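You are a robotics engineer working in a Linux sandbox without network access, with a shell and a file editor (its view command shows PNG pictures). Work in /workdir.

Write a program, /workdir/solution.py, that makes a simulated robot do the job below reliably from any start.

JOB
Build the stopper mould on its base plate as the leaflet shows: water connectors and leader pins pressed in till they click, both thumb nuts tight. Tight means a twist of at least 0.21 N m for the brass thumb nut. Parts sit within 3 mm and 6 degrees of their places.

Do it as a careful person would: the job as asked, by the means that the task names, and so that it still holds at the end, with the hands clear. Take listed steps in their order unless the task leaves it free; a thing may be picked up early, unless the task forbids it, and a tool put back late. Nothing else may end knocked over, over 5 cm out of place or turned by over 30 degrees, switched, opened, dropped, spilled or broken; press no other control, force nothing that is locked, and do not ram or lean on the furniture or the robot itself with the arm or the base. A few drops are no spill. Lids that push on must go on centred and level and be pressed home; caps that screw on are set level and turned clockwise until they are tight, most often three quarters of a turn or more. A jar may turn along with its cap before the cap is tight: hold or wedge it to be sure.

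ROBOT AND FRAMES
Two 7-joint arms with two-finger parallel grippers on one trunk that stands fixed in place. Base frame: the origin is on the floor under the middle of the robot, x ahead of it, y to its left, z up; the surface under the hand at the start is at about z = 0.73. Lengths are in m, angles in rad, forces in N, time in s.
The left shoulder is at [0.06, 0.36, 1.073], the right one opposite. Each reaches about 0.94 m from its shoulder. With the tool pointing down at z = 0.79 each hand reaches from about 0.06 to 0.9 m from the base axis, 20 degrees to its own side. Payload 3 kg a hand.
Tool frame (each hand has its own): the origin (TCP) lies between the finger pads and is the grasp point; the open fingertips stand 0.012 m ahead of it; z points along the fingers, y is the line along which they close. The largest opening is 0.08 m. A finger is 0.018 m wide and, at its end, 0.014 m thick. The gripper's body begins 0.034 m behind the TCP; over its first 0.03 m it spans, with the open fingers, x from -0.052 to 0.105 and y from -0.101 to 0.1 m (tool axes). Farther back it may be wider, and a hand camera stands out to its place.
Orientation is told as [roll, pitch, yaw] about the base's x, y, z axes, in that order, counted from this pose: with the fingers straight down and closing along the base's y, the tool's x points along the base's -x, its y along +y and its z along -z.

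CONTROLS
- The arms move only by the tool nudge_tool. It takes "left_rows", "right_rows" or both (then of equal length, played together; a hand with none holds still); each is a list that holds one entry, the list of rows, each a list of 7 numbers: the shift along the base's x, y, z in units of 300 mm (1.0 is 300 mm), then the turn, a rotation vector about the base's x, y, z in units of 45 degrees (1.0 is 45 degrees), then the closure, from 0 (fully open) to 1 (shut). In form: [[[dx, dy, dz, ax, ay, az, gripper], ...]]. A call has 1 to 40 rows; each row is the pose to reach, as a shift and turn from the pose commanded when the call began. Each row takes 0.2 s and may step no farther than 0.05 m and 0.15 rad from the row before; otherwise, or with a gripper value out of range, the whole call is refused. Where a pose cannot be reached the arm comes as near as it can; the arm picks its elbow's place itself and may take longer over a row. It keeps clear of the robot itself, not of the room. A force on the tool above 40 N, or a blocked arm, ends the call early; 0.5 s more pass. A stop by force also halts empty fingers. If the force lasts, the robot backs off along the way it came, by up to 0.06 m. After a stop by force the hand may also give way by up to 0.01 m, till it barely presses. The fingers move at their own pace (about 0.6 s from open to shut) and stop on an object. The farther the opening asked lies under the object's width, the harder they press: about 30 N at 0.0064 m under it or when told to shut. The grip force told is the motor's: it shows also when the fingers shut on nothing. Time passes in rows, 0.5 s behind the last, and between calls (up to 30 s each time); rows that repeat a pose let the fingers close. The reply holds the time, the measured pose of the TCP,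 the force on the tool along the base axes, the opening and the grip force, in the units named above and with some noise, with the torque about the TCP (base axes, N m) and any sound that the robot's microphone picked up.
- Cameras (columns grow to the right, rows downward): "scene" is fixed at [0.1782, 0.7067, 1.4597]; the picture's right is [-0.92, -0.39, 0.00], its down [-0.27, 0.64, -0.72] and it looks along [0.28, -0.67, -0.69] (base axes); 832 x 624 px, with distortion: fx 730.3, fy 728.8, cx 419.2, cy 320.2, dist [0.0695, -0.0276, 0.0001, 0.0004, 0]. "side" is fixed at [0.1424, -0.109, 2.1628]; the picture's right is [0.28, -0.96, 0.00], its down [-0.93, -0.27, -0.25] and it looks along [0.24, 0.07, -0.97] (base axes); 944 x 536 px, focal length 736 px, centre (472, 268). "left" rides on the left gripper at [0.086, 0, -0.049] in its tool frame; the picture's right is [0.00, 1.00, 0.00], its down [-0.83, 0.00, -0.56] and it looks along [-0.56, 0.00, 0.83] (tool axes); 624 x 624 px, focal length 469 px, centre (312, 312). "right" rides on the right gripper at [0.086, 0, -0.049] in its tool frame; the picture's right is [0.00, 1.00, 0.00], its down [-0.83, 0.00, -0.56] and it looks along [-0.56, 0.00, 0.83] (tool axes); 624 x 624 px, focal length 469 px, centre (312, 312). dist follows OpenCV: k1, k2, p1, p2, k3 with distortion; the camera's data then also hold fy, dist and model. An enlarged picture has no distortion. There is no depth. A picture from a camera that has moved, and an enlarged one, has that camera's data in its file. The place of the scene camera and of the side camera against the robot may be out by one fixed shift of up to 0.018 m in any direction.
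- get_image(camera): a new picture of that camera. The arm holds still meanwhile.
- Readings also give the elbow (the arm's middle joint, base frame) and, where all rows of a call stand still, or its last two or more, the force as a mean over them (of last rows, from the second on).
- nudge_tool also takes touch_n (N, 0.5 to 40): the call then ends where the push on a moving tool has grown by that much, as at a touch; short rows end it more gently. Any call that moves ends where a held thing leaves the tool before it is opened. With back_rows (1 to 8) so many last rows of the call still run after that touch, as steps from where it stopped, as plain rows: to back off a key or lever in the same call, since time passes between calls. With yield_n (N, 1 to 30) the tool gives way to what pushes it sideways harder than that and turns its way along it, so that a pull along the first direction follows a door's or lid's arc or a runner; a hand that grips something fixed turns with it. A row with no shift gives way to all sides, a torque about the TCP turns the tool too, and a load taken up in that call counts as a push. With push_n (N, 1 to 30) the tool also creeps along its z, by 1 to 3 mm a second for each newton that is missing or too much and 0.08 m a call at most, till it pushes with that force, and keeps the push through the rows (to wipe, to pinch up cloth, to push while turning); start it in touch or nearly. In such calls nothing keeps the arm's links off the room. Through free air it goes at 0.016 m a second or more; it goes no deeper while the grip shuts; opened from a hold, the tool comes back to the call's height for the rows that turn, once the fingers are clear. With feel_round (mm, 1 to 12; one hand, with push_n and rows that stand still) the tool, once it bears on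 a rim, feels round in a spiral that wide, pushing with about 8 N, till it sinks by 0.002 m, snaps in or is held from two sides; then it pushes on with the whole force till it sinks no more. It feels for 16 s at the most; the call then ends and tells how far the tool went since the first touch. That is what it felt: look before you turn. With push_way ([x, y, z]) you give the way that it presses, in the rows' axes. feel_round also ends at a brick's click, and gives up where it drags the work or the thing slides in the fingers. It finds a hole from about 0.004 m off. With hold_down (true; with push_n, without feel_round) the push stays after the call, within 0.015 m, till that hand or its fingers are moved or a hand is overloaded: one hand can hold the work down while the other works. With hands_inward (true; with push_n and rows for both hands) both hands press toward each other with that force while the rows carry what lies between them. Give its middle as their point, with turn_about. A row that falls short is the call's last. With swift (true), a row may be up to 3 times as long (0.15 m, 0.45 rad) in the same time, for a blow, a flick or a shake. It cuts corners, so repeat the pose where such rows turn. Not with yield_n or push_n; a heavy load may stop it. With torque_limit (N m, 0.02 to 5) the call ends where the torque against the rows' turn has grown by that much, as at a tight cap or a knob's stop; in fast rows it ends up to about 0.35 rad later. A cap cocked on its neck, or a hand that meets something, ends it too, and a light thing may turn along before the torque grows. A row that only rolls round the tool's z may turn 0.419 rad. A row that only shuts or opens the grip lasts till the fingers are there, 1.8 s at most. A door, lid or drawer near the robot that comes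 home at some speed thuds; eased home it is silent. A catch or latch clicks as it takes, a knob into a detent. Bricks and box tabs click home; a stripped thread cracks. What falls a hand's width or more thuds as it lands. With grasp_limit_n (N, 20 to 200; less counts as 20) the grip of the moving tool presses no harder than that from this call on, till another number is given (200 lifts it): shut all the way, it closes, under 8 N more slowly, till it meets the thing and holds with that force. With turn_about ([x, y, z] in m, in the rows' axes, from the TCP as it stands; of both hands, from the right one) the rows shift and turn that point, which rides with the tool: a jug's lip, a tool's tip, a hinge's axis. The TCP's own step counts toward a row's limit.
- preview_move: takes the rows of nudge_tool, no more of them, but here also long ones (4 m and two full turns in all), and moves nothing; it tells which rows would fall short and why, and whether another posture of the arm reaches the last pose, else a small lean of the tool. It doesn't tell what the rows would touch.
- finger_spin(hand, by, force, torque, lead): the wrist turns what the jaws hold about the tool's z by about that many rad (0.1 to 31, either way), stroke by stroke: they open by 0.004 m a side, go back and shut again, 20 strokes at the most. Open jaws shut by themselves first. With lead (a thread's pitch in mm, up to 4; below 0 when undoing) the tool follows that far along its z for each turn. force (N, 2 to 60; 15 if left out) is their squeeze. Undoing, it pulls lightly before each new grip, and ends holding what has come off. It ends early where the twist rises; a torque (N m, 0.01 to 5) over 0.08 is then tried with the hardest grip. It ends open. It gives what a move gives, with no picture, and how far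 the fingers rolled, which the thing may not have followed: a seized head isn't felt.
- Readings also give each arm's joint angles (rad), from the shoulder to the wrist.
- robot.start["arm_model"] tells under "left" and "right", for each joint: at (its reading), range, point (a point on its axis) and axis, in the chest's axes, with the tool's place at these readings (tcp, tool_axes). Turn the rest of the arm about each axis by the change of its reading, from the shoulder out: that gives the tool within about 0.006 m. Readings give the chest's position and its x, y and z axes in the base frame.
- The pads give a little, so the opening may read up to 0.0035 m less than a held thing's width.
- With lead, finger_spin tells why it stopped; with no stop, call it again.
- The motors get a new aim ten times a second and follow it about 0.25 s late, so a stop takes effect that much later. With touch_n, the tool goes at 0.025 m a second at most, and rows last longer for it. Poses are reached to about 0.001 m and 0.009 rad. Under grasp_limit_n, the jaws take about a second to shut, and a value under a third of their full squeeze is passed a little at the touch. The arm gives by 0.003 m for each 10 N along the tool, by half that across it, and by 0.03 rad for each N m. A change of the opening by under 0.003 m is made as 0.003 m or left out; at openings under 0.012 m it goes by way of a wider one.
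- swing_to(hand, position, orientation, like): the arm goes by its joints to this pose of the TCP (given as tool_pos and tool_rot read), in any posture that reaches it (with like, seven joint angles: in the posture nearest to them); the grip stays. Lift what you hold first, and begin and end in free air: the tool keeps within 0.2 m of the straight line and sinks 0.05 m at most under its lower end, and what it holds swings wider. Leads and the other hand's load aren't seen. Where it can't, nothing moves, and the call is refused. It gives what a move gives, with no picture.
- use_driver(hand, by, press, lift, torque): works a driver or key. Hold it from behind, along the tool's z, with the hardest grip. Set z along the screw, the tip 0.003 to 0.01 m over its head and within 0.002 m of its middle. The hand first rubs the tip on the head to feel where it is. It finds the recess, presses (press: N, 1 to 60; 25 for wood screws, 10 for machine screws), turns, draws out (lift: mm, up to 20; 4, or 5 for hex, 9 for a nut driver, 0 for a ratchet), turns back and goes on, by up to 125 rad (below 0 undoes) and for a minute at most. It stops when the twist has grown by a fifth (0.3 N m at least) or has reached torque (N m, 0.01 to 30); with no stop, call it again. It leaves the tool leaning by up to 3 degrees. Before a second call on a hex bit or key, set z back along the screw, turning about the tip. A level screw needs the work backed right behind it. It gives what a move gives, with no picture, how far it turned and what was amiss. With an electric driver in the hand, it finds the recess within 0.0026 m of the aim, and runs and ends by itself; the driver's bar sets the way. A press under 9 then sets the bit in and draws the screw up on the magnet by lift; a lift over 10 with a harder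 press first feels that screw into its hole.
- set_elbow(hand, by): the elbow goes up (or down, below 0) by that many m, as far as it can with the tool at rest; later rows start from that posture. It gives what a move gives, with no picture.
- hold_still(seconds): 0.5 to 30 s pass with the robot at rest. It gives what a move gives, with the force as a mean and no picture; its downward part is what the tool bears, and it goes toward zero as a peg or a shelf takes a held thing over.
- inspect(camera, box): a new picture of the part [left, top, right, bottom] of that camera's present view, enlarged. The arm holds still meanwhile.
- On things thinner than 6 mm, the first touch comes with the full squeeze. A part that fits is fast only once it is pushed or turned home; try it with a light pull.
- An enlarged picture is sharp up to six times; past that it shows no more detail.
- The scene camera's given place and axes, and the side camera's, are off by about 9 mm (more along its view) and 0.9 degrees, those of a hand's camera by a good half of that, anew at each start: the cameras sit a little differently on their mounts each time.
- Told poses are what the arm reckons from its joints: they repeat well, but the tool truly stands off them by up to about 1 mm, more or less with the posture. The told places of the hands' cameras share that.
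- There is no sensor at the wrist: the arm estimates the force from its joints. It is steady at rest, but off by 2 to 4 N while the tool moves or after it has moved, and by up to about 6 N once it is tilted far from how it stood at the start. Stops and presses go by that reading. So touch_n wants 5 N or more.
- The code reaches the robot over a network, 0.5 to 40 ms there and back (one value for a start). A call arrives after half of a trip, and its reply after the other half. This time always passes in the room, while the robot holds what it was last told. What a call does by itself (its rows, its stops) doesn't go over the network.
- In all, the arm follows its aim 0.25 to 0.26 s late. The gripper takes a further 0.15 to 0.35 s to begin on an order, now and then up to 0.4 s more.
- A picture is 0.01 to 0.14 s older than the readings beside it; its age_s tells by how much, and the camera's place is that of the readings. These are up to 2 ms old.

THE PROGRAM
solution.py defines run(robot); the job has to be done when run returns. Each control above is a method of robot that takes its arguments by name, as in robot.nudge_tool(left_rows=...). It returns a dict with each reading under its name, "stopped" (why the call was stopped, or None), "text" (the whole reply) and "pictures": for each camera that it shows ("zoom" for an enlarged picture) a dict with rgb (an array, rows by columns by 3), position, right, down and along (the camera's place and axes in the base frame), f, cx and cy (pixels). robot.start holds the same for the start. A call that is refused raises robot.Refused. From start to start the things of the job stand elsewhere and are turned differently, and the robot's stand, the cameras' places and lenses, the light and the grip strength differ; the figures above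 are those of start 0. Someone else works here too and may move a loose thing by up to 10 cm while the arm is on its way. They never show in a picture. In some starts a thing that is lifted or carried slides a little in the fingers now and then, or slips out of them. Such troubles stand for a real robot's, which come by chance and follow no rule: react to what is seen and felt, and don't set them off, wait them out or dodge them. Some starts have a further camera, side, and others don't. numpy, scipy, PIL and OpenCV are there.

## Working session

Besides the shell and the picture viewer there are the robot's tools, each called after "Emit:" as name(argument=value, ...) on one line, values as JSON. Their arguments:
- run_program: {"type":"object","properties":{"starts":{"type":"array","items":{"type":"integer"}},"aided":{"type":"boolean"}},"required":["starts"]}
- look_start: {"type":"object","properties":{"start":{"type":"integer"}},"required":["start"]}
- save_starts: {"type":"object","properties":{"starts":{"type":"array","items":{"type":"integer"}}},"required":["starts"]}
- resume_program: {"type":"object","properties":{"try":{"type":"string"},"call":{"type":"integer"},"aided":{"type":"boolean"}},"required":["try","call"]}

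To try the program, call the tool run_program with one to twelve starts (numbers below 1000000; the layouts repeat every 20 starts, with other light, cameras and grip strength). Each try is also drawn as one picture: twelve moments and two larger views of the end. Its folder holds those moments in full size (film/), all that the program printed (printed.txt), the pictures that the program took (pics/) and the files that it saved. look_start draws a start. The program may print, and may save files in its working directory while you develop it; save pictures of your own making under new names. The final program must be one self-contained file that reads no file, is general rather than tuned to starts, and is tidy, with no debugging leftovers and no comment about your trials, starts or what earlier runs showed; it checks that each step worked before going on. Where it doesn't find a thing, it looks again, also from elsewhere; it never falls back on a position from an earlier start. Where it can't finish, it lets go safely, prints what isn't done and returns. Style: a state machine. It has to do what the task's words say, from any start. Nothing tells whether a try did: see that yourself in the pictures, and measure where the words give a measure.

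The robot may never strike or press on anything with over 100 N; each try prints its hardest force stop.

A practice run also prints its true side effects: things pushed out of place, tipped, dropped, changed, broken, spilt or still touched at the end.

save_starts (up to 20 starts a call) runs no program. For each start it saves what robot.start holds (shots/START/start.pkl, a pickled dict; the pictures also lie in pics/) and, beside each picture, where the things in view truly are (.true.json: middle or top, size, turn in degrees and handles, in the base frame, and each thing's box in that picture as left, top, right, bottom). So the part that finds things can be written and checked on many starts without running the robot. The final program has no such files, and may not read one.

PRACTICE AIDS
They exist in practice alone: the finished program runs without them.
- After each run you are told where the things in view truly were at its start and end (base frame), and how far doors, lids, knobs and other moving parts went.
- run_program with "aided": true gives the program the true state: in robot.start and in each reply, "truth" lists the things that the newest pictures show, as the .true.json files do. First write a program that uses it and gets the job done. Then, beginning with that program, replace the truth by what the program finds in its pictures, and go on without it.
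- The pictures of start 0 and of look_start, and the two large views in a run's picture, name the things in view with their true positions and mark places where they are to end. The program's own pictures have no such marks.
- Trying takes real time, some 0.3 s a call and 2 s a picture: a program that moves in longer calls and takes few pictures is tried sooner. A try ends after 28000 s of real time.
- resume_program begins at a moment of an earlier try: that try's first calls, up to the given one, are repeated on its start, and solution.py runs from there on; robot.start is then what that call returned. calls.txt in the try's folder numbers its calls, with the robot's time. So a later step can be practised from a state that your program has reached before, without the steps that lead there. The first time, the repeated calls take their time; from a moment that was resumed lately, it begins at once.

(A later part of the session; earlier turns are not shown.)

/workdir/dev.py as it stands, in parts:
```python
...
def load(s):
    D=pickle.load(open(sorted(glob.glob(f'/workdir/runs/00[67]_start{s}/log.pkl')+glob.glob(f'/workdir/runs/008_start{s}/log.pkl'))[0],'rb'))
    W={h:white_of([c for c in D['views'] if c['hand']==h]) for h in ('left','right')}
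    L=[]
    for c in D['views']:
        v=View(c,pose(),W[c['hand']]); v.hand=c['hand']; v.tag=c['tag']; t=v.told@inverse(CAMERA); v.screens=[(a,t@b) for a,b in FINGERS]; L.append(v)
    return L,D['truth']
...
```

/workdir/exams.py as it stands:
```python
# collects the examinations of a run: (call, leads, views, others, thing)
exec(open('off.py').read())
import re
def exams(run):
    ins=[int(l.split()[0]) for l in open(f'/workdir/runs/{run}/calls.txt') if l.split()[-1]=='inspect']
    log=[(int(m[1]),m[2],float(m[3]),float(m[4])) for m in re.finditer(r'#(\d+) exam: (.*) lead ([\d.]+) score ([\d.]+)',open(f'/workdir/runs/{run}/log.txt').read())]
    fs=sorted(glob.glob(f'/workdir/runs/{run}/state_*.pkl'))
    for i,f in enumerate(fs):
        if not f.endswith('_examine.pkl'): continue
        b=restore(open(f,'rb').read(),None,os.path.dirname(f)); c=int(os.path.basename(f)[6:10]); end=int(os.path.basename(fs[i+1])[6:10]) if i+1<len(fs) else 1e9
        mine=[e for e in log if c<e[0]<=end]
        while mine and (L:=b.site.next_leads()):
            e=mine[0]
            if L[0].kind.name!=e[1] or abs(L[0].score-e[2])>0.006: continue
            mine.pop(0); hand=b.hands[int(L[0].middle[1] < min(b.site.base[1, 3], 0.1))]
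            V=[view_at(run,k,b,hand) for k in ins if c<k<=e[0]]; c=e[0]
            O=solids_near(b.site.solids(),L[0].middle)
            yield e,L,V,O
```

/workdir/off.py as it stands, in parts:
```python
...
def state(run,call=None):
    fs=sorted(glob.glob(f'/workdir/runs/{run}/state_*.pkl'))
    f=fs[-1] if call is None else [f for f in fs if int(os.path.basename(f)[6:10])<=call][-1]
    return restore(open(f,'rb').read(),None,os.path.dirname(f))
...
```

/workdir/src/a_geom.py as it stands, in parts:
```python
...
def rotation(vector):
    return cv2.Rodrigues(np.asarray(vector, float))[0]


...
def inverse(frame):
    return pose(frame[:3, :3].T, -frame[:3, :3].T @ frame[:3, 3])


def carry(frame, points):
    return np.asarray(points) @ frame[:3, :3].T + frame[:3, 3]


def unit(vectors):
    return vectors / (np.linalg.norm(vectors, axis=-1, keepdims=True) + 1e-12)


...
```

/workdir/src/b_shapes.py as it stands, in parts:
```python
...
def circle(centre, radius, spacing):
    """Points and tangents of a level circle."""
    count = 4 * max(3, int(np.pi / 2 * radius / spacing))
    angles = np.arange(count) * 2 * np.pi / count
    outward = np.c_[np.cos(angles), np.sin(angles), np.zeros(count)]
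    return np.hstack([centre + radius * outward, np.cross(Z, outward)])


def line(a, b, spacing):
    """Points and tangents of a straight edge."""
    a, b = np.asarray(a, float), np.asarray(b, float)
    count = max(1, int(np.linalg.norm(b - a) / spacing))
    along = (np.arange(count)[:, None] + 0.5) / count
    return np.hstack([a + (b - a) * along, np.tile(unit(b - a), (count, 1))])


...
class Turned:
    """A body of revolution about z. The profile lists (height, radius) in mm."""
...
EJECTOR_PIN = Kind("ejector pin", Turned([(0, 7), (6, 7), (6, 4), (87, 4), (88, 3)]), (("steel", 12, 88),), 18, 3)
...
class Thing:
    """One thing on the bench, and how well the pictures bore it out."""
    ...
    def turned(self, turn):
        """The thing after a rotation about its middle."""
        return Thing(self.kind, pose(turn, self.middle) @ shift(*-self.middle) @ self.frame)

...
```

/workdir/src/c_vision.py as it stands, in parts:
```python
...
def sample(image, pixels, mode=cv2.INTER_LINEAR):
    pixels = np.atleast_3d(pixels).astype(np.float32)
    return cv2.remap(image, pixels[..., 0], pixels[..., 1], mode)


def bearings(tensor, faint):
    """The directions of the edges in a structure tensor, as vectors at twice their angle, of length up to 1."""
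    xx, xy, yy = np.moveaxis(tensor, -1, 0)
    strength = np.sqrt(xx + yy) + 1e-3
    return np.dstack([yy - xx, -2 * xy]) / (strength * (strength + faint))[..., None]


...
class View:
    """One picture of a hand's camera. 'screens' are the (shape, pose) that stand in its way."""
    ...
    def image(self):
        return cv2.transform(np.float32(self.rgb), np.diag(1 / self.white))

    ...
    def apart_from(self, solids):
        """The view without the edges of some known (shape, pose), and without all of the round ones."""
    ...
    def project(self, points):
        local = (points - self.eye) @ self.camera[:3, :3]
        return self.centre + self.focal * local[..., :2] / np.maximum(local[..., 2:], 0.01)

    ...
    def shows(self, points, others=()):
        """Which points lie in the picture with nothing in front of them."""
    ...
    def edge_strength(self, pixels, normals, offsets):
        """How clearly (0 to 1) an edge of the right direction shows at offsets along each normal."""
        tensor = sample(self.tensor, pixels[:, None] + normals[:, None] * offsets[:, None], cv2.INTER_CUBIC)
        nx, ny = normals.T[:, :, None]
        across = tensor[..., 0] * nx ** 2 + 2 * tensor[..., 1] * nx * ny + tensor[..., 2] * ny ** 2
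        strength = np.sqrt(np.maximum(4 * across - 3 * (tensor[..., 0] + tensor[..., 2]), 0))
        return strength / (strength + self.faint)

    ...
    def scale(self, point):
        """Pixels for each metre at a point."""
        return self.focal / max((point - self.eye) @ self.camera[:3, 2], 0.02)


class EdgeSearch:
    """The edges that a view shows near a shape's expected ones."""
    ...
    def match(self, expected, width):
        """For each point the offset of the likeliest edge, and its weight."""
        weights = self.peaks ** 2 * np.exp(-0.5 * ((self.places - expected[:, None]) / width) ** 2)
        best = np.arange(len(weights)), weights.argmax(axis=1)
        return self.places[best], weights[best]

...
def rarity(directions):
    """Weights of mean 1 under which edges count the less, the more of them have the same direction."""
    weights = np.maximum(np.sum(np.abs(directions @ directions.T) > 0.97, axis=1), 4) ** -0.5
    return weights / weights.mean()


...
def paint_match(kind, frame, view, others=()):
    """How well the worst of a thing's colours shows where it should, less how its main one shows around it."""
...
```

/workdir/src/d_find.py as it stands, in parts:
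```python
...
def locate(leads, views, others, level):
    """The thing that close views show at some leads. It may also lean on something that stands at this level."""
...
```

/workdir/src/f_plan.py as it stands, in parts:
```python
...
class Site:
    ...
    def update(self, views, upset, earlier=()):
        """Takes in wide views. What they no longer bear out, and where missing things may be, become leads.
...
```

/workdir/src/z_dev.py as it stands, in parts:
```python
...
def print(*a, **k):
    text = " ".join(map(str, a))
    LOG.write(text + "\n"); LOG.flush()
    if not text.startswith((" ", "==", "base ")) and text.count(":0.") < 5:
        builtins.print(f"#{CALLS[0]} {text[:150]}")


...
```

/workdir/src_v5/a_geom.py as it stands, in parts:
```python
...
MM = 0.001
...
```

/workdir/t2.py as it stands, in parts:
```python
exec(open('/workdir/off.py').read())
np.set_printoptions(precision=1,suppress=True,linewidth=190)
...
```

```bash
cd /workdir && cat > pinset2.py <<'E'
import sys,os
os.environ['OMP_NUM_THREADS']='1'; os.environ['OPENBLAS_NUM_THREADS']='1'
exec(open('/workdir/exams.py').read())
cv2.setNumThreads(1)
dev_view=lambda *a,**k:None
D=pickle.load(open('/workdir/pinset.pkl','rb')); keep=[]
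for d in sorted(D,key=lambda d:-d['score']):
    near=[k for k in keep if k['run']==d['run'] and np.linalg.norm((k['mid']-d['mid'])[:2])<0.02]
    if d['score']>0.25 and len(near)<(3 if near and near[0]['score']>0.47 else 1): keep.append(d)
want={(d['run'],d['call']) for d in keep}; print(len(want))
os.makedirs('/tmp/pins',exist_ok=True)
runs=sorted({r for r,_ in want},key=lambda r:-sum(x==r for x,_ in want))[int(sys.argv[1])::2]
for run in runs:
    level=state(run).site.level
    for e,L,V,O in exams(run):
        if (run,e[0]) in want:
            V=[v.apart_from(O) for v in V]
            t=locate(L,V,O,level)
            pickle.dump(dict(run=run,call=e[0],logged=e[3],level=level,leads=[(l.frame,l.score) for l in L],frame=t.frame,score=t.score,
                views=[{k:x for k,x in v.__dict__.items()} for v in V],others=O),open(f'/tmp/pins/{run}_{e[0]:04d}.pkl','wb'))
E
(python3 pinset2.py 0 & python3 pinset2.py 1; wait); ls /tmp/pins | wc -l; du -sh /tmp/pins
```

```text
145
145
145
650M	/tmp/pins
```

```bash
cd /workdir && cat > pinlib.py <<'E'
import sys,os
os.environ['OMP_NUM_THREADS']='1'; os.environ['OPENBLAS_NUM_THREADS']='1'
exec(open('/workdir/off.py').read())
cv2.setNumThreads(1)
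dev_view=lambda *a,**k:None
np.set_printoptions(precision=2,suppress=True,linewidth=190)
FILES=sorted(glob.glob('/tmp/pins/*.pkl'))
def load(i):
    d=pickle.load(open(FILES[i],'rb')); V=[]
    for x in d['views']:
        v=View.__new__(View); v.__dict__.update(x); V.append(v)
    d['V']=V; d['L']=[Thing(EJECTOR_PIN,f,s) for f,s in d['leads']]; return d
def tile(ims,cols):
    ims=ims+[ims[0]*0]*(-len(ims)%cols)
    return np.vstack([np.hstack(ims[i:i+cols]) for i in range(0,len(ims),cols)])
def thumb(v,frame,text,px=170):
    im=np.clip(v.image[...,::-1],0,255).astype(np.uint8).copy()
    for p in v.project(carry(frame,[[0,0,-0.008],[0,0,0.096]])): cv2.circle(im,tuple(int(x) for x in p),7,(255,0,255),-1)
    im=cv2.resize(im,(px,px),interpolation=cv2.INTER_AREA); cv2.putText(im,text,(2,12),0,0.42,(0,255,255),1); return im
E
cat > t.py <<'E'
exec(open('/workdir/pinlib.py').read())
ims=[]
for i in range(len(FILES)):
    d=load(i); ims.append(thumb(d['V'][0],d['frame'],f"{i} {d['score']:.2f} r{d['frame'][2,2]:.1f}",160))
cv2.imwrite('v/m1.png',tile(ims[:80],10)); cv2.imwrite('v/m2.png',tile(ims[80:],10))
E
python3 t.py
```

```text
(no output)
```

View /workdir/v/m1.png

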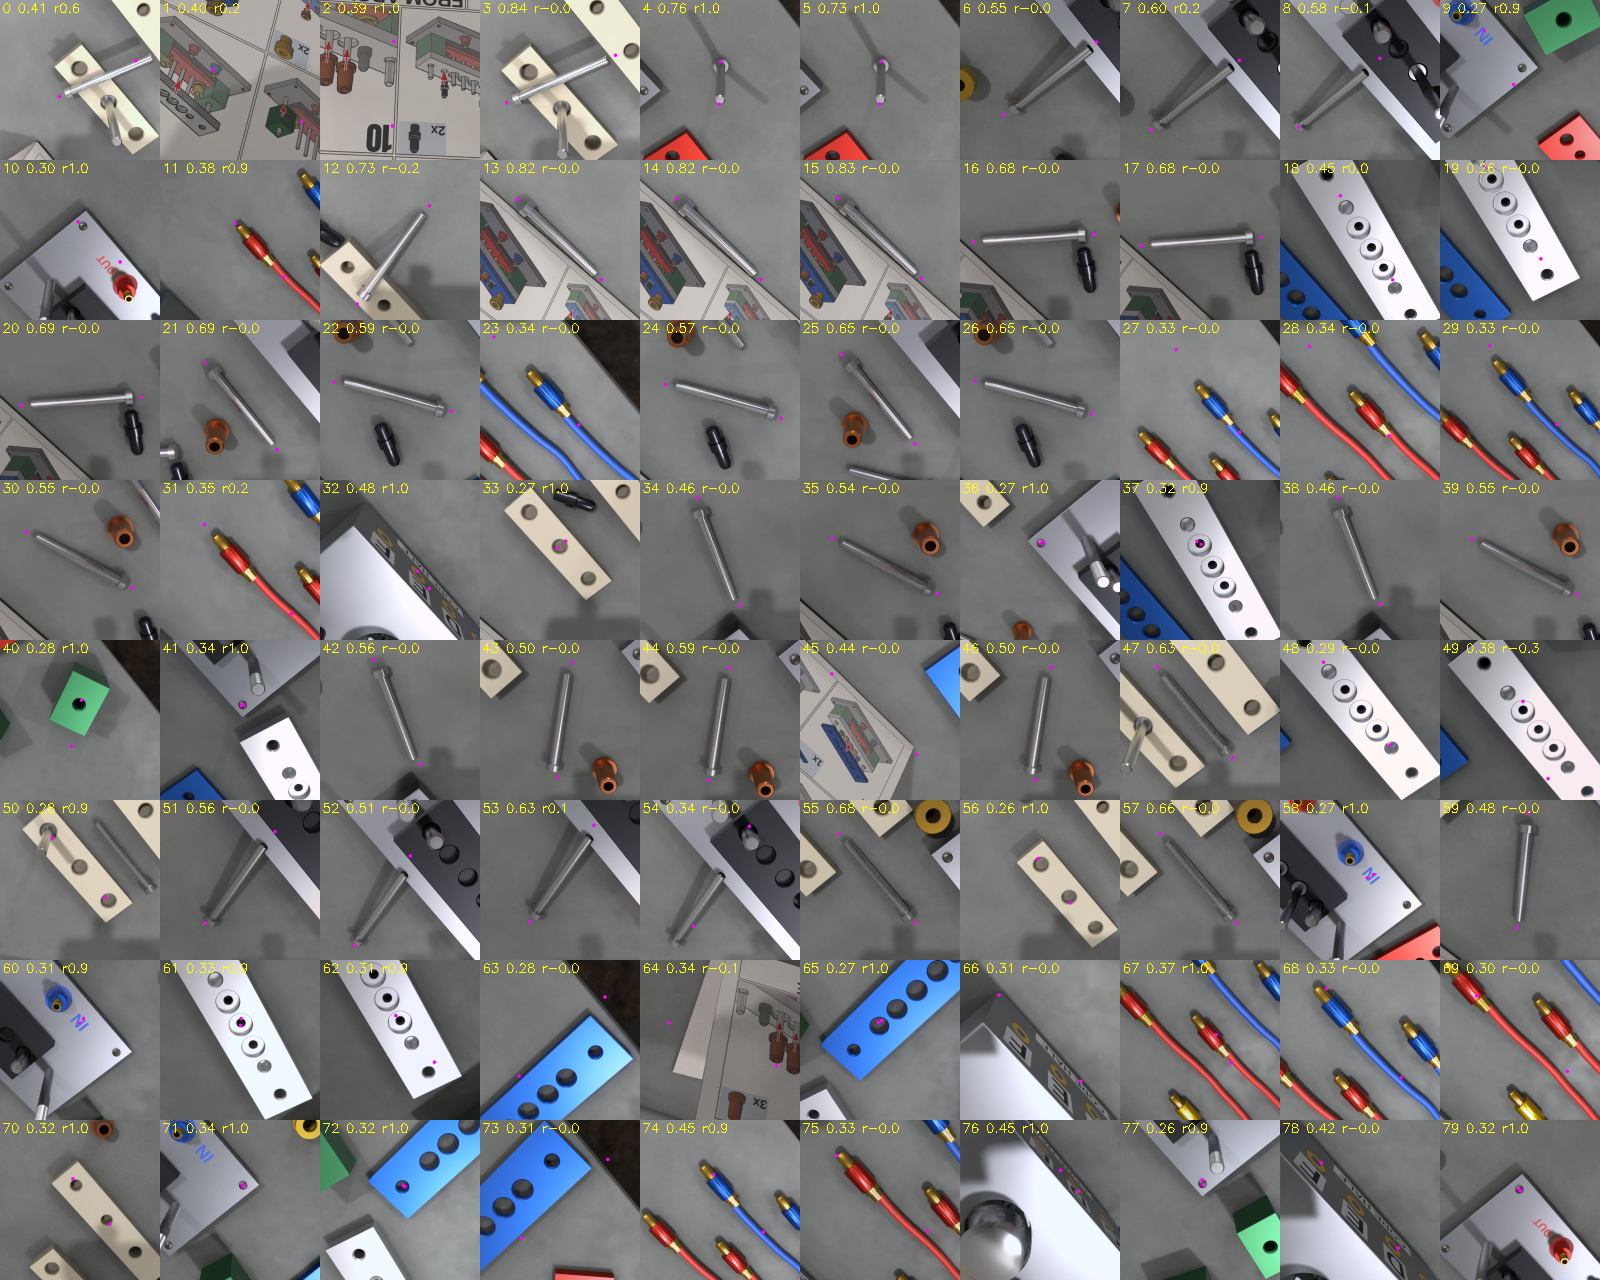

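View /workdir/v/m2.png

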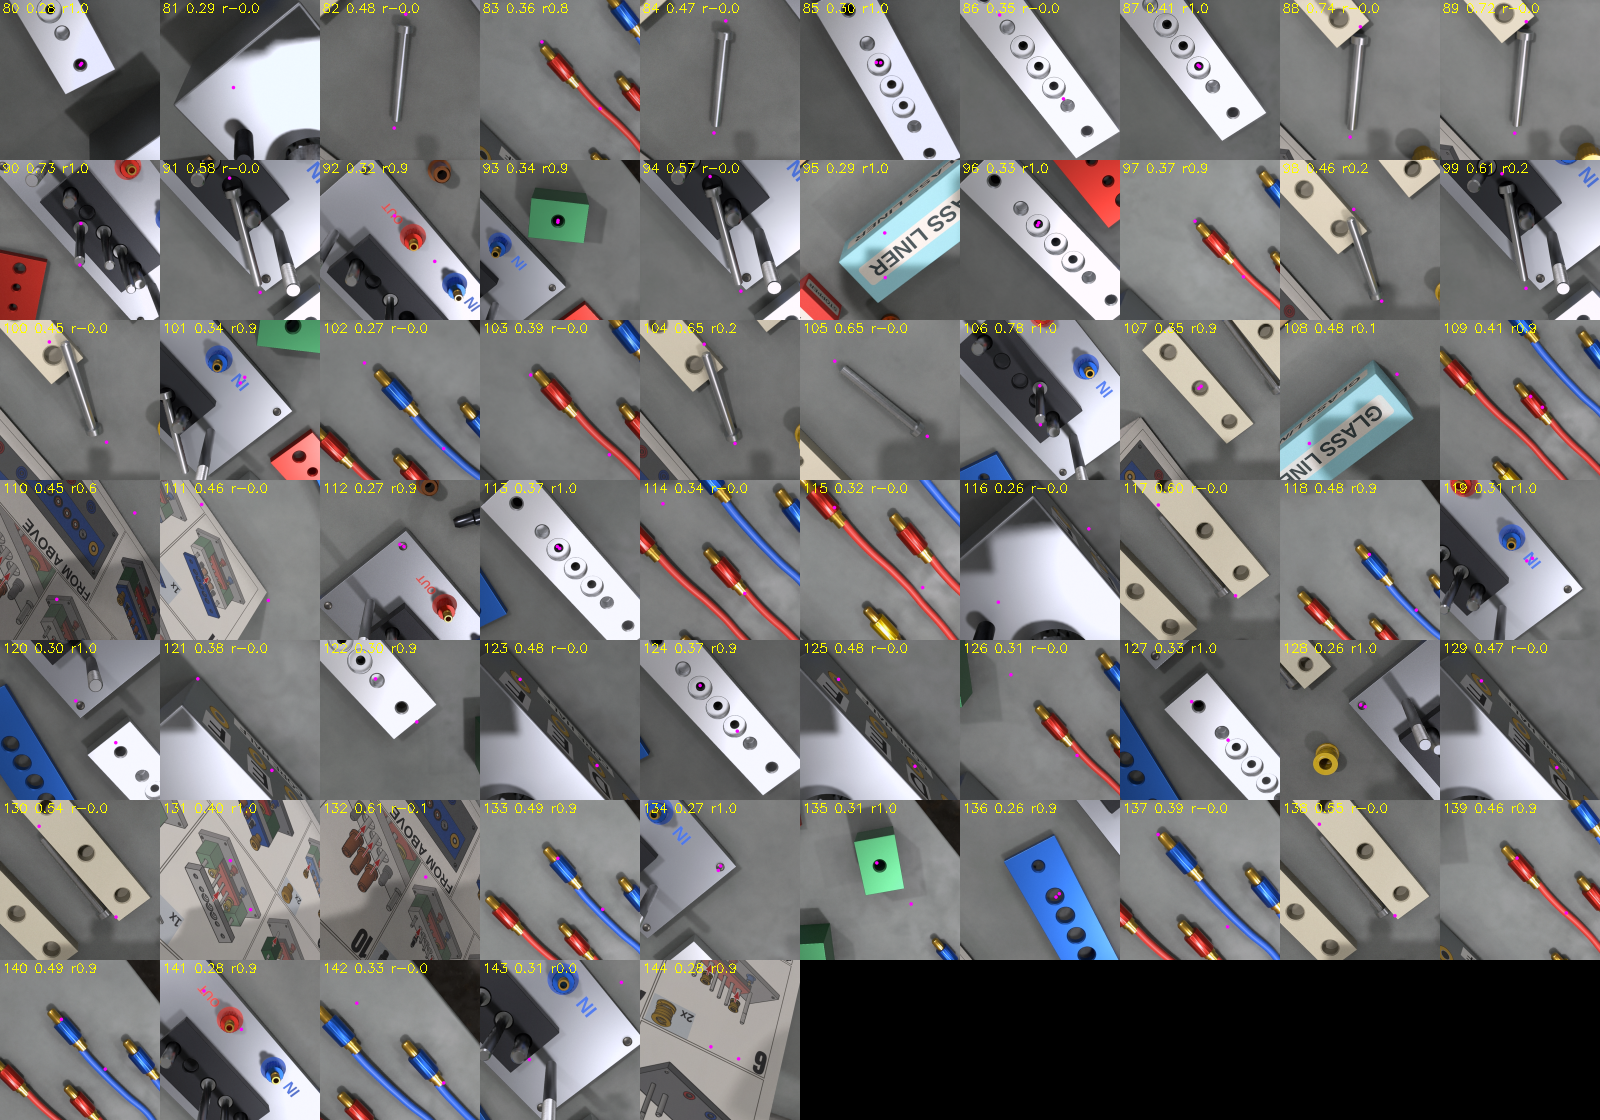

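```bash
cd /workdir && cat >> pinlib.py <<'E'
TRUE=[0,3,6,7,8,12,13,14,15,16,17,20,21,22,24,25,26,30,34,35,38,39,42,43,44,46,47,51,52,53,54,55,57,59,82,84,88,89,91,94,98,99,100,104,105,117,130,138]
STAND=[4,5,90,106]
PIN=EJECTOR_PIN.shape
PIN_HEAD=Turned(PIN.profile[:2]/MM)
def strip(frame,v,others,ss,ts):
    """edge strength across the axis at stations ss, offsets ts (mm)"""
    pts=carry(frame,np.outer(ss*MM,Z)); sh=v.shows(pts,others)
    px=v.project(pts); al=unit(v.project(pts+1e-4*frame[:3,2])-px); n=np.c_[al[:,1],-al[:,0]]
    k=v.scale(pts.mean(axis=0))*MM
    return v.edge_strength(px,n,ts*k),v.edge_strength(px,al,ts*0)[:,:1],sh
def feats(frame,v,others):
    e=PIN.edges(carry(inverse(frame),v.eye)); P=carry(frame,e[:,:3]); sh=v.shows(P,others); e=e[sh]
    s=EdgeSearch(v,PIN,frame,1.2*MM,others)
    if len(e)<10: return None
    w=np.minimum(s.match(np.zeros(len(s.points)),max(0.6*MM*s.scale,0.8))[1]/0.5,1)
    head,tip=e[:,2]<6.1*MM,e[:,2]>86.9*MM; side=~head&~tip
    m=lambda x: x.sum()/(len(x)+2)
    E,_,sh=strip(frame,v,others,np.arange(10,85,2.),np.arange(-3,3.1,0.25))
    inner=m(np.minimum(E.max(axis=1)**2/0.5,1)[sh])
    cont=[]
    for ss in (np.arange(-14,-4,1.),np.arange(93,103,1.)):
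        E,_,sh=strip(frame,v,others,ss,np.arange(-4.5,4.6,0.25)); cont.append(m(np.minimum(E.max(axis=1)**2/0.5,1)[sh]))
    return np.array([m(w[side]),m(w[head]),m(w[tip]),inner,*cont,paint_match(EJECTOR_PIN,frame,v,others)])
def promise2(frames,views,fields,others,wi=0.35,wc=0.2):
    merits=np.zeros(len(frames))
    for view,field in zip(views,fields):
        eye=carry(inverse(frames[0]),view.eye); edges=PIN.edges(eye); edges=edges[::len(edges)//120+1]
        w=rarity(edges[:,3:])/len(edges); across=unit(np.cross(Z,eye))
        inner=np.vstack([line(Z*0.008+t*MM*across,Z*0.086+t*MM*across,5*MM) for t in (-2,0,2)])
        outer=np.vstack([line(Z*a+t*MM*across,Z*b+t*MM*across,3*MM) for t in (-4,0,4) for a,b in ((-0.012,-0.003),(0.091,0.1))])
        edges=np.vstack([edges,inner,outer]); w=np.r_[w,[wi/len(inner)]*len(inner),[-wc/len(outer)]*len(outer)]
        sh=view.shows(carry(frames[0],edges[:,:3]),others); edges,w=edges[sh],w[sh]
        if not len(w): continue
        for some in np.array_split(np.arange(len(frames)),10):
            start,end=(view.project(points@frames[some,:3,:3].transpose(0,2,1)+frames[some,None,:3,3]) for points in (edges[:,:3],edges[:,:3]+1e-4*edges[:,3:]))
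            x,y=np.moveaxis(unit(end-start),-1,0); found=sample(field,start)
            merits[some]+=(found[...,0]*(x*x-y*y)+found[...,1]*2*x*y)@w
    return merits
def search2(frame,views,others,level,cache,stages=(1,0.4,0.16,0.07),n=3000,**kw):
    spread=np.array([7*MM,7*MM,12*MM,0.22,0.22,0]); samples=np.random.default_rng(0).normal(size=(n,6)); samples[:20]=0; frames=frame[None]
    for fine in stages:
        if fine not in cache: cache[fine]=[cv2.GaussianBlur(bearings(v.tensor,v.faint),(0,0),(0.3+1.5*fine)*MM*v.scale(frame[:3,3])) for v in views]
        tw,mo=samples*spread*fine,np.tile(np.eye(4),(n,1,1)); mo[:,:3,:3]=Rotation.from_rotvec(tw[:,3:]).as_matrix(); mo[:,:3,3]=tw[:,:3]+Z*PIN.half-mo[:,:3,:3]@(Z*PIN.half)
        frames=frames[np.arange(n)%len(frames)]@mo
        m=promise2(frames,views,cache[fine],others,**kw)
        low=np.minimum(frames[:,2,3]-0.007*np.sqrt(1-np.minimum(frames[:,2,2]**2,1)),frames[:,2,3]+0.088*frames[:,2,2]-0.004)
        m-=np.maximum(level-0.001-low,0)*100
        o=np.argsort(-m)[:20]; frames=frames[o]
    return frames[0],m[o[0]]/len(views)
E
cat > t.py <<'E'
exec(open('/workdir/pinlib.py').read())
R={}
for i in range(int(sys.argv[1]),len(FILES),2):
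    d=load(i); V,O=d['V'],d['others']; t0=time.time(); cache={}
    starts=[l.turned(rotation(Z*h)).frame for l in d['L'] for h in (0,np.pi)[:1+l.lies]]
    res=[search2(f,V,O,d['level'],cache) for f in starts]
    f,m=max(res,key=lambda r:r[1])
    R[i]=(f,m,[feats(f,v,O) for v in V],[feats(d['frame'],v,O) for v in V],d['score'],time.time()-t0)
pickle.dump(R,open(f'/tmp/r{sys.argv[1]}.pkl','wb'))
E
time (python3 t.py 0 & python3 t.py 1; wait)
cat > t2.py <<'E'
exec(open('/workdir/pinlib.py').read())
R={**pickle.load(open('/tmp/r0.pkl','rb')),**pickle.load(open('/tmp/r1.pkl','rb'))}
for i in sorted(R,key=lambda i:-R[i][1])[:85]:
    f,m,F,F0,s,t=R[i]; F=[x for x in F if x is not None]
    print(i,'T' if i in TRUE else 'S' if i in STAND else '-',f"{m:.2f} old {s:.2f} rise {f[2,2]:.2f}",np.mean(F,axis=0),f"{t:.1f}s")
print([(i,round(R[i][1],2)) for i in sorted(R,key=lambda i:-R[i][1])[85:] if i in TRUE+STAND])
E
python3 t2.py
```

```text
21 T 0.53 old 0.69 rise -0.04 [0.72 0.48 0.55 0.95 0.03 0.07 0.73] 2.5s
43 T 0.51 old 0.50 rise -0.05 [0.64 0.57 0.33 0.95 0.06 0.05 0.86] 3.4s
3 T 0.51 old 0.84 rise -0.00 [0.84 0.82 0.8  0.93 0.13 0.16 1.  ] 2.9s
20 T 0.51 old 0.69 rise -0.04 [0.75 0.67 0.49 0.95 0.08 0.16 1.  ] 3.4s
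22 T 0.51 old 0.59 rise -0.03 [0.85 0.61 0.49 0.95 0.13 0.08 0.98] 2.3s
25 T 0.51 old 0.65 rise -0.02 [0.89 0.55 0.53 0.95 0.09 0.05 0.94] 3.5s
17 T 0.51 old 0.68 rise -0.05 [0.64 0.62 0.42 0.95 0.08 0.16 1.  ] 3.5s
46 T 0.50 old 0.50 rise -0.04 [0.68 0.57 0.36 0.95 0.07 0.04 0.9 ] 2.3s
44 T 0.50 old 0.59 rise -0.04 [0.69 0.56 0.38 0.95 0.09 0.05 0.91] 2.3s
24 T 0.50 old 0.57 rise -0.03 [0.83 0.61 0.46 0.95 0.14 0.06 0.99] 2.4s
30 T 0.50 old 0.55 rise -0.04 [0.66 0.51 0.44 0.95 0.09 0.04 0.98] 3.5s
88 T 0.50 old 0.74 rise -0.03 [0.81 0.7  0.54 0.95 0.17 0.08 0.97] 2.2s
12 T 0.50 old 0.73 rise -0.21 [0.73 0.67 0.54 0.92 0.14 0.13 0.94] 2.1s
39 T 0.50 old 0.55 rise -0.04 [0.68 0.49 0.43 0.95 0.09 0.05 0.98] 2.3s
35 T 0.50 old 0.54 rise -0.04 [0.67 0.49 0.43 0.95 0.07 0.03 0.98] 2.4s
16 T 0.50 old 0.68 rise -0.04 [0.68 0.64 0.48 0.95 0.08 0.15 1.  ] 2.3s
38 T 0.50 old 0.46 rise -0.03 [0.76 0.55 0.41 0.95 0.07 0.07 0.92] 3.4s
14 T 0.49 old 0.82 rise -0.04 [0.98 0.74 0.7  0.93 0.36 0.83 0.94] 3.4s
89 T 0.49 old 0.72 rise -0.03 [0.72 0.64 0.47 0.95 0.22 0.08 0.88] 3.3s
26 T 0.49 old 0.65 rise -0.03 [0.84 0.59 0.44 0.95 0.15 0.08 1.  ] 2.4s
34 T 0.49 old 0.46 rise -0.03 [0.81 0.56 0.41 0.95 0.08 0.06 0.87] 1.2s
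15 T 0.49 old 0.83 rise -0.03 [0.98 0.74 0.69 0.93 0.39 0.83 0.94] 3.5s
13 T 0.49 old 0.82 rise -0.03 [0.98 0.74 0.68 0.9  0.38 0.83 0.96] 3.4s
42 T 0.48 old 0.56 rise -0.04 [0.73 0.52 0.42 0.95 0.06 0.05 0.87] 2.3s
0 T 0.47 old 0.41 rise 0.04 [0.77 0.76 0.68 0.94 0.12 0.11 0.98] 1.5s
47 T 0.46 old 0.63 rise -0.04 [0.85 0.57 0.39 0.95 0.14 0.14 0.92] 2.3s
105 T 0.45 old 0.65 rise -0.03 [0.82 0.58 0.47 0.92 0.14 0.13 1.  ] 3.5s
57 T 0.45 old 0.66 rise -0.04 [0.87 0.57 0.44 0.94 0.14 0.13 0.92] 3.5s
55 T 0.44 old 0.68 rise -0.02 [0.85 0.59 0.42 0.93 0.12 0.13 0.95] 3.5s
106 S 0.43 old 0.78 rise 1.00 [0.78 0.82 0.6  0.8  0.   0.23 0.75] 0.7s
104 T 0.42 old 0.65 rise 0.20 [0.77 0.63 0.45 0.94 0.17 0.47 0.98] 3.2s
98 T 0.41 old 0.46 rise 0.20 [0.75 0.56 0.54 0.94 0.17 0.4  0.98] 1.2s
126 - 0.39 old 0.31 rise 0.08 [0.7  0.21 0.02 0.92 0.1  0.28 0.07] 2.9s
53 T 0.39 old 0.63 rise 0.15 [0.69 0.61 0.65 0.92 0.22 0.11 0.75] 2.1s
27 - 0.38 old 0.33 rise 0.12 [0.71 0.24 0.02 0.91 0.06 0.28 0.1 ] 1.7s
51 T 0.38 old 0.56 rise 0.15 [0.72 0.6  0.58 0.91 0.21 0.17 0.79] 2.0s
84 T 0.37 old 0.47 rise -0.03 [0.63 0.41 0.34 0.95 0.15 0.14 0.97] 3.4s
82 T 0.37 old 0.48 rise -0.03 [0.59 0.39 0.39 0.95 0.13 0.12 0.91] 2.3s
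59 T 0.36 old 0.48 rise -0.04 [0.61 0.4  0.4  0.95 0.14 0.14 0.96] 2.4s
142 - 0.36 old 0.33 rise 0.10 [0.71 0.23 0.05 0.9  0.1  0.24 0.07] 1.1s
118 - 0.36 old 0.48 rise 0.86 [0.5  0.34 0.19 0.69 0.17 0.53 0.34] 1.3s
2 - 0.36 old 0.39 rise 0.98 [0.46 0.58 0.06 0.95 0.2  0.78 0.96] 0.2s
29 - 0.35 old 0.33 rise 0.16 [0.67 0.2  0.01 0.91 0.05 0.62 0.2 ] 2.3s
140 - 0.35 old 0.49 rise 0.12 [0.69 0.24 0.   0.92 0.1  0.83 0.08] 2.4s
90 S 0.35 old 0.73 rise 1.00 [0.74 0.64 0.48 0.81 0.   0.34 0.67] 0.6s
5 S 0.35 old 0.73 rise 1.00 [0.81 0.75 0.8  0.39 0.75 0.53 0.99] 0.7s
103 - 0.35 old 0.39 rise 0.15 [0.57 0.25 0.02 0.9  0.09 0.58 0.28] 2.4s
133 - 0.35 old 0.49 rise 0.10 [0.65 0.26 0.02 0.9  0.11 0.83 0.13] 2.4s
28 - 0.35 old 0.34 rise 0.08 [0.65 0.22 0.01 0.92 0.07 0.56 0.05] 2.8s
132 - 0.35 old 0.61 rise -0.09 [0.65 0.62 0.05 0.52 0.12 0.   0.69] 1.8s
4 S 0.34 old 0.76 rise 1.00 [0.84 0.75 0.79 0.38 0.74 0.52 0.99] 0.7s
31 - 0.34 old 0.35 rise 0.12 [0.58 0.2  0.01 0.93 0.06 0.79 0.19] 1.2s
114 - 0.34 old 0.34 rise 0.15 [0.51 0.21 0.01 0.92 0.1  0.56 0.24] 2.1s
91 T 0.34 old 0.58 rise -0.01 [0.69 0.54 0.55 0.91 0.24 0.1  0.9 ] 2.7s
54 T 0.33 old 0.34 rise 0.17 [0.59 0.59 0.6  0.88 0.19 0.14 0.74] 2.0s
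94 T 0.33 old 0.57 rise -0.02 [0.71 0.55 0.59 0.91 0.29 0.12 0.87] 2.4s
23 - 0.33 old 0.34 rise 0.10 [0.69 0.2  0.02 0.93 0.06 0.83 0.07] 2.4s
6 T 0.33 old 0.55 rise 0.17 [0.62 0.59 0.59 0.86 0.29 0.   0.76] 1.9s
52 T 0.33 old 0.51 rise 0.19 [0.59 0.64 0.49 0.91 0.17 0.19 0.8 ] 1.0s
102 - 0.32 old 0.27 rise 0.16 [0.67 0.2  0.01 0.91 0.05 0.83 0.14] 1.2s
100 T 0.32 old 0.45 rise 0.13 [0.57 0.43 0.33 0.93 0.13 0.27 0.98] 2.0s
137 - 0.31 old 0.39 rise 0.12 [0.66 0.18 0.   0.93 0.11 0.83 0.22] 1.1s
68 - 0.31 old 0.33 rise -0.06 [0.74 0.25 0.04 0.95 0.81 0.5  0.01] 2.2s
8 T 0.31 old 0.58 rise 0.21 [0.57 0.6  0.4  0.85 0.3  0.   0.74] 1.5s
97 - 0.31 old 0.37 rise 0.98 [0.5  0.52 0.27 0.64 0.61 0.41 0.48] 0.7s
7 T 0.30 old 0.60 rise 0.18 [0.57 0.55 0.46 0.84 0.33 0.   0.68] 1.9s
99 T 0.30 old 0.61 rise 0.01 [0.68 0.53 0.52 0.89 0.13 0.1  0.82] 2.8s
83 - 0.30 old 0.36 rise 0.97 [0.45 0.33 0.2  0.67 0.63 0.8  0.31] 1.2s
11 - 0.30 old 0.38 rise 0.98 [0.55 0.52 0.12 0.64 0.6  0.41 0.53] 0.7s
139 - 0.29 old 0.46 rise 0.98 [0.52 0.48 0.22 0.66 0.57 0.59 0.31] 0.7s
32 - 0.29 old 0.48 rise 0.97 [0.53 0.52 0.13 0.66 0.59 0.75 0.88] 0.6s
115 - 0.29 old 0.32 rise -0.01 [0.56 0.16 0.02 0.94 0.12 0.64 0.27] 2.9s
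75 - 0.28 old 0.33 rise 0.08 [0.64 0.15 0.02 0.92 0.11 0.83 0.14] 2.2s
74 - 0.28 old 0.45 rise 0.96 [0.53 0.41 0.18 0.69 0.71 0.67 0.23] 0.7s
109 - 0.28 old 0.41 rise 0.98 [0.47 0.35 0.2  0.65 0.8  0.39 0.46] 0.7s
45 - 0.28 old 0.44 rise 0.07 [0.38 0.49 0.22 0.82 0.48 0.38 1.  ] 2.4s
110 - 0.27 old 0.45 rise 0.79 [0.46 0.35 0.5  0.86 0.19 0.39 0.91] 0.7s
111 - 0.27 old 0.46 rise -0.09 [0.41 0.52 0.32 0.65 0.36 0.33 1.  ] 1.3s
1 - 0.26 old 0.40 rise 0.09 [0.29 0.53 0.24 0.71 0.29 0.6  0.72] 2.3s
116 - 0.26 old 0.26 rise 0.07 [0.12 0.7  0.2  0.2  0.11 0.16 0.94] 1.3s
108 - 0.25 old 0.48 rise 0.13 [0.43 0.42 0.04 0.57 0.15 0.54 0.14] 2.3s
67 - 0.25 old 0.37 rise 0.98 [0.46 0.35 0.14 0.67 0.65 0.34 0.46] 0.7s
131 - 0.25 old 0.40 rise 0.93 [0.39 0.33 0.39 0.81 0.13 0.83 0.94] 0.7s
69 - 0.25 old 0.30 rise -0.14 [0.54 0.1  0.02 0.9  0.03 0.83 0.24] 1.2s
73 - 0.25 old 0.31 rise 0.07 [0.24 0.38 0.09 0.75 0.16 0.74 0.49] 1.0s
[(138, np.float64(0.17)), (117, np.float64(0.16)), (130, np.float64(0.15))]
real	2m9.510s
user	3m57.190s
sys	0m0.870s
```

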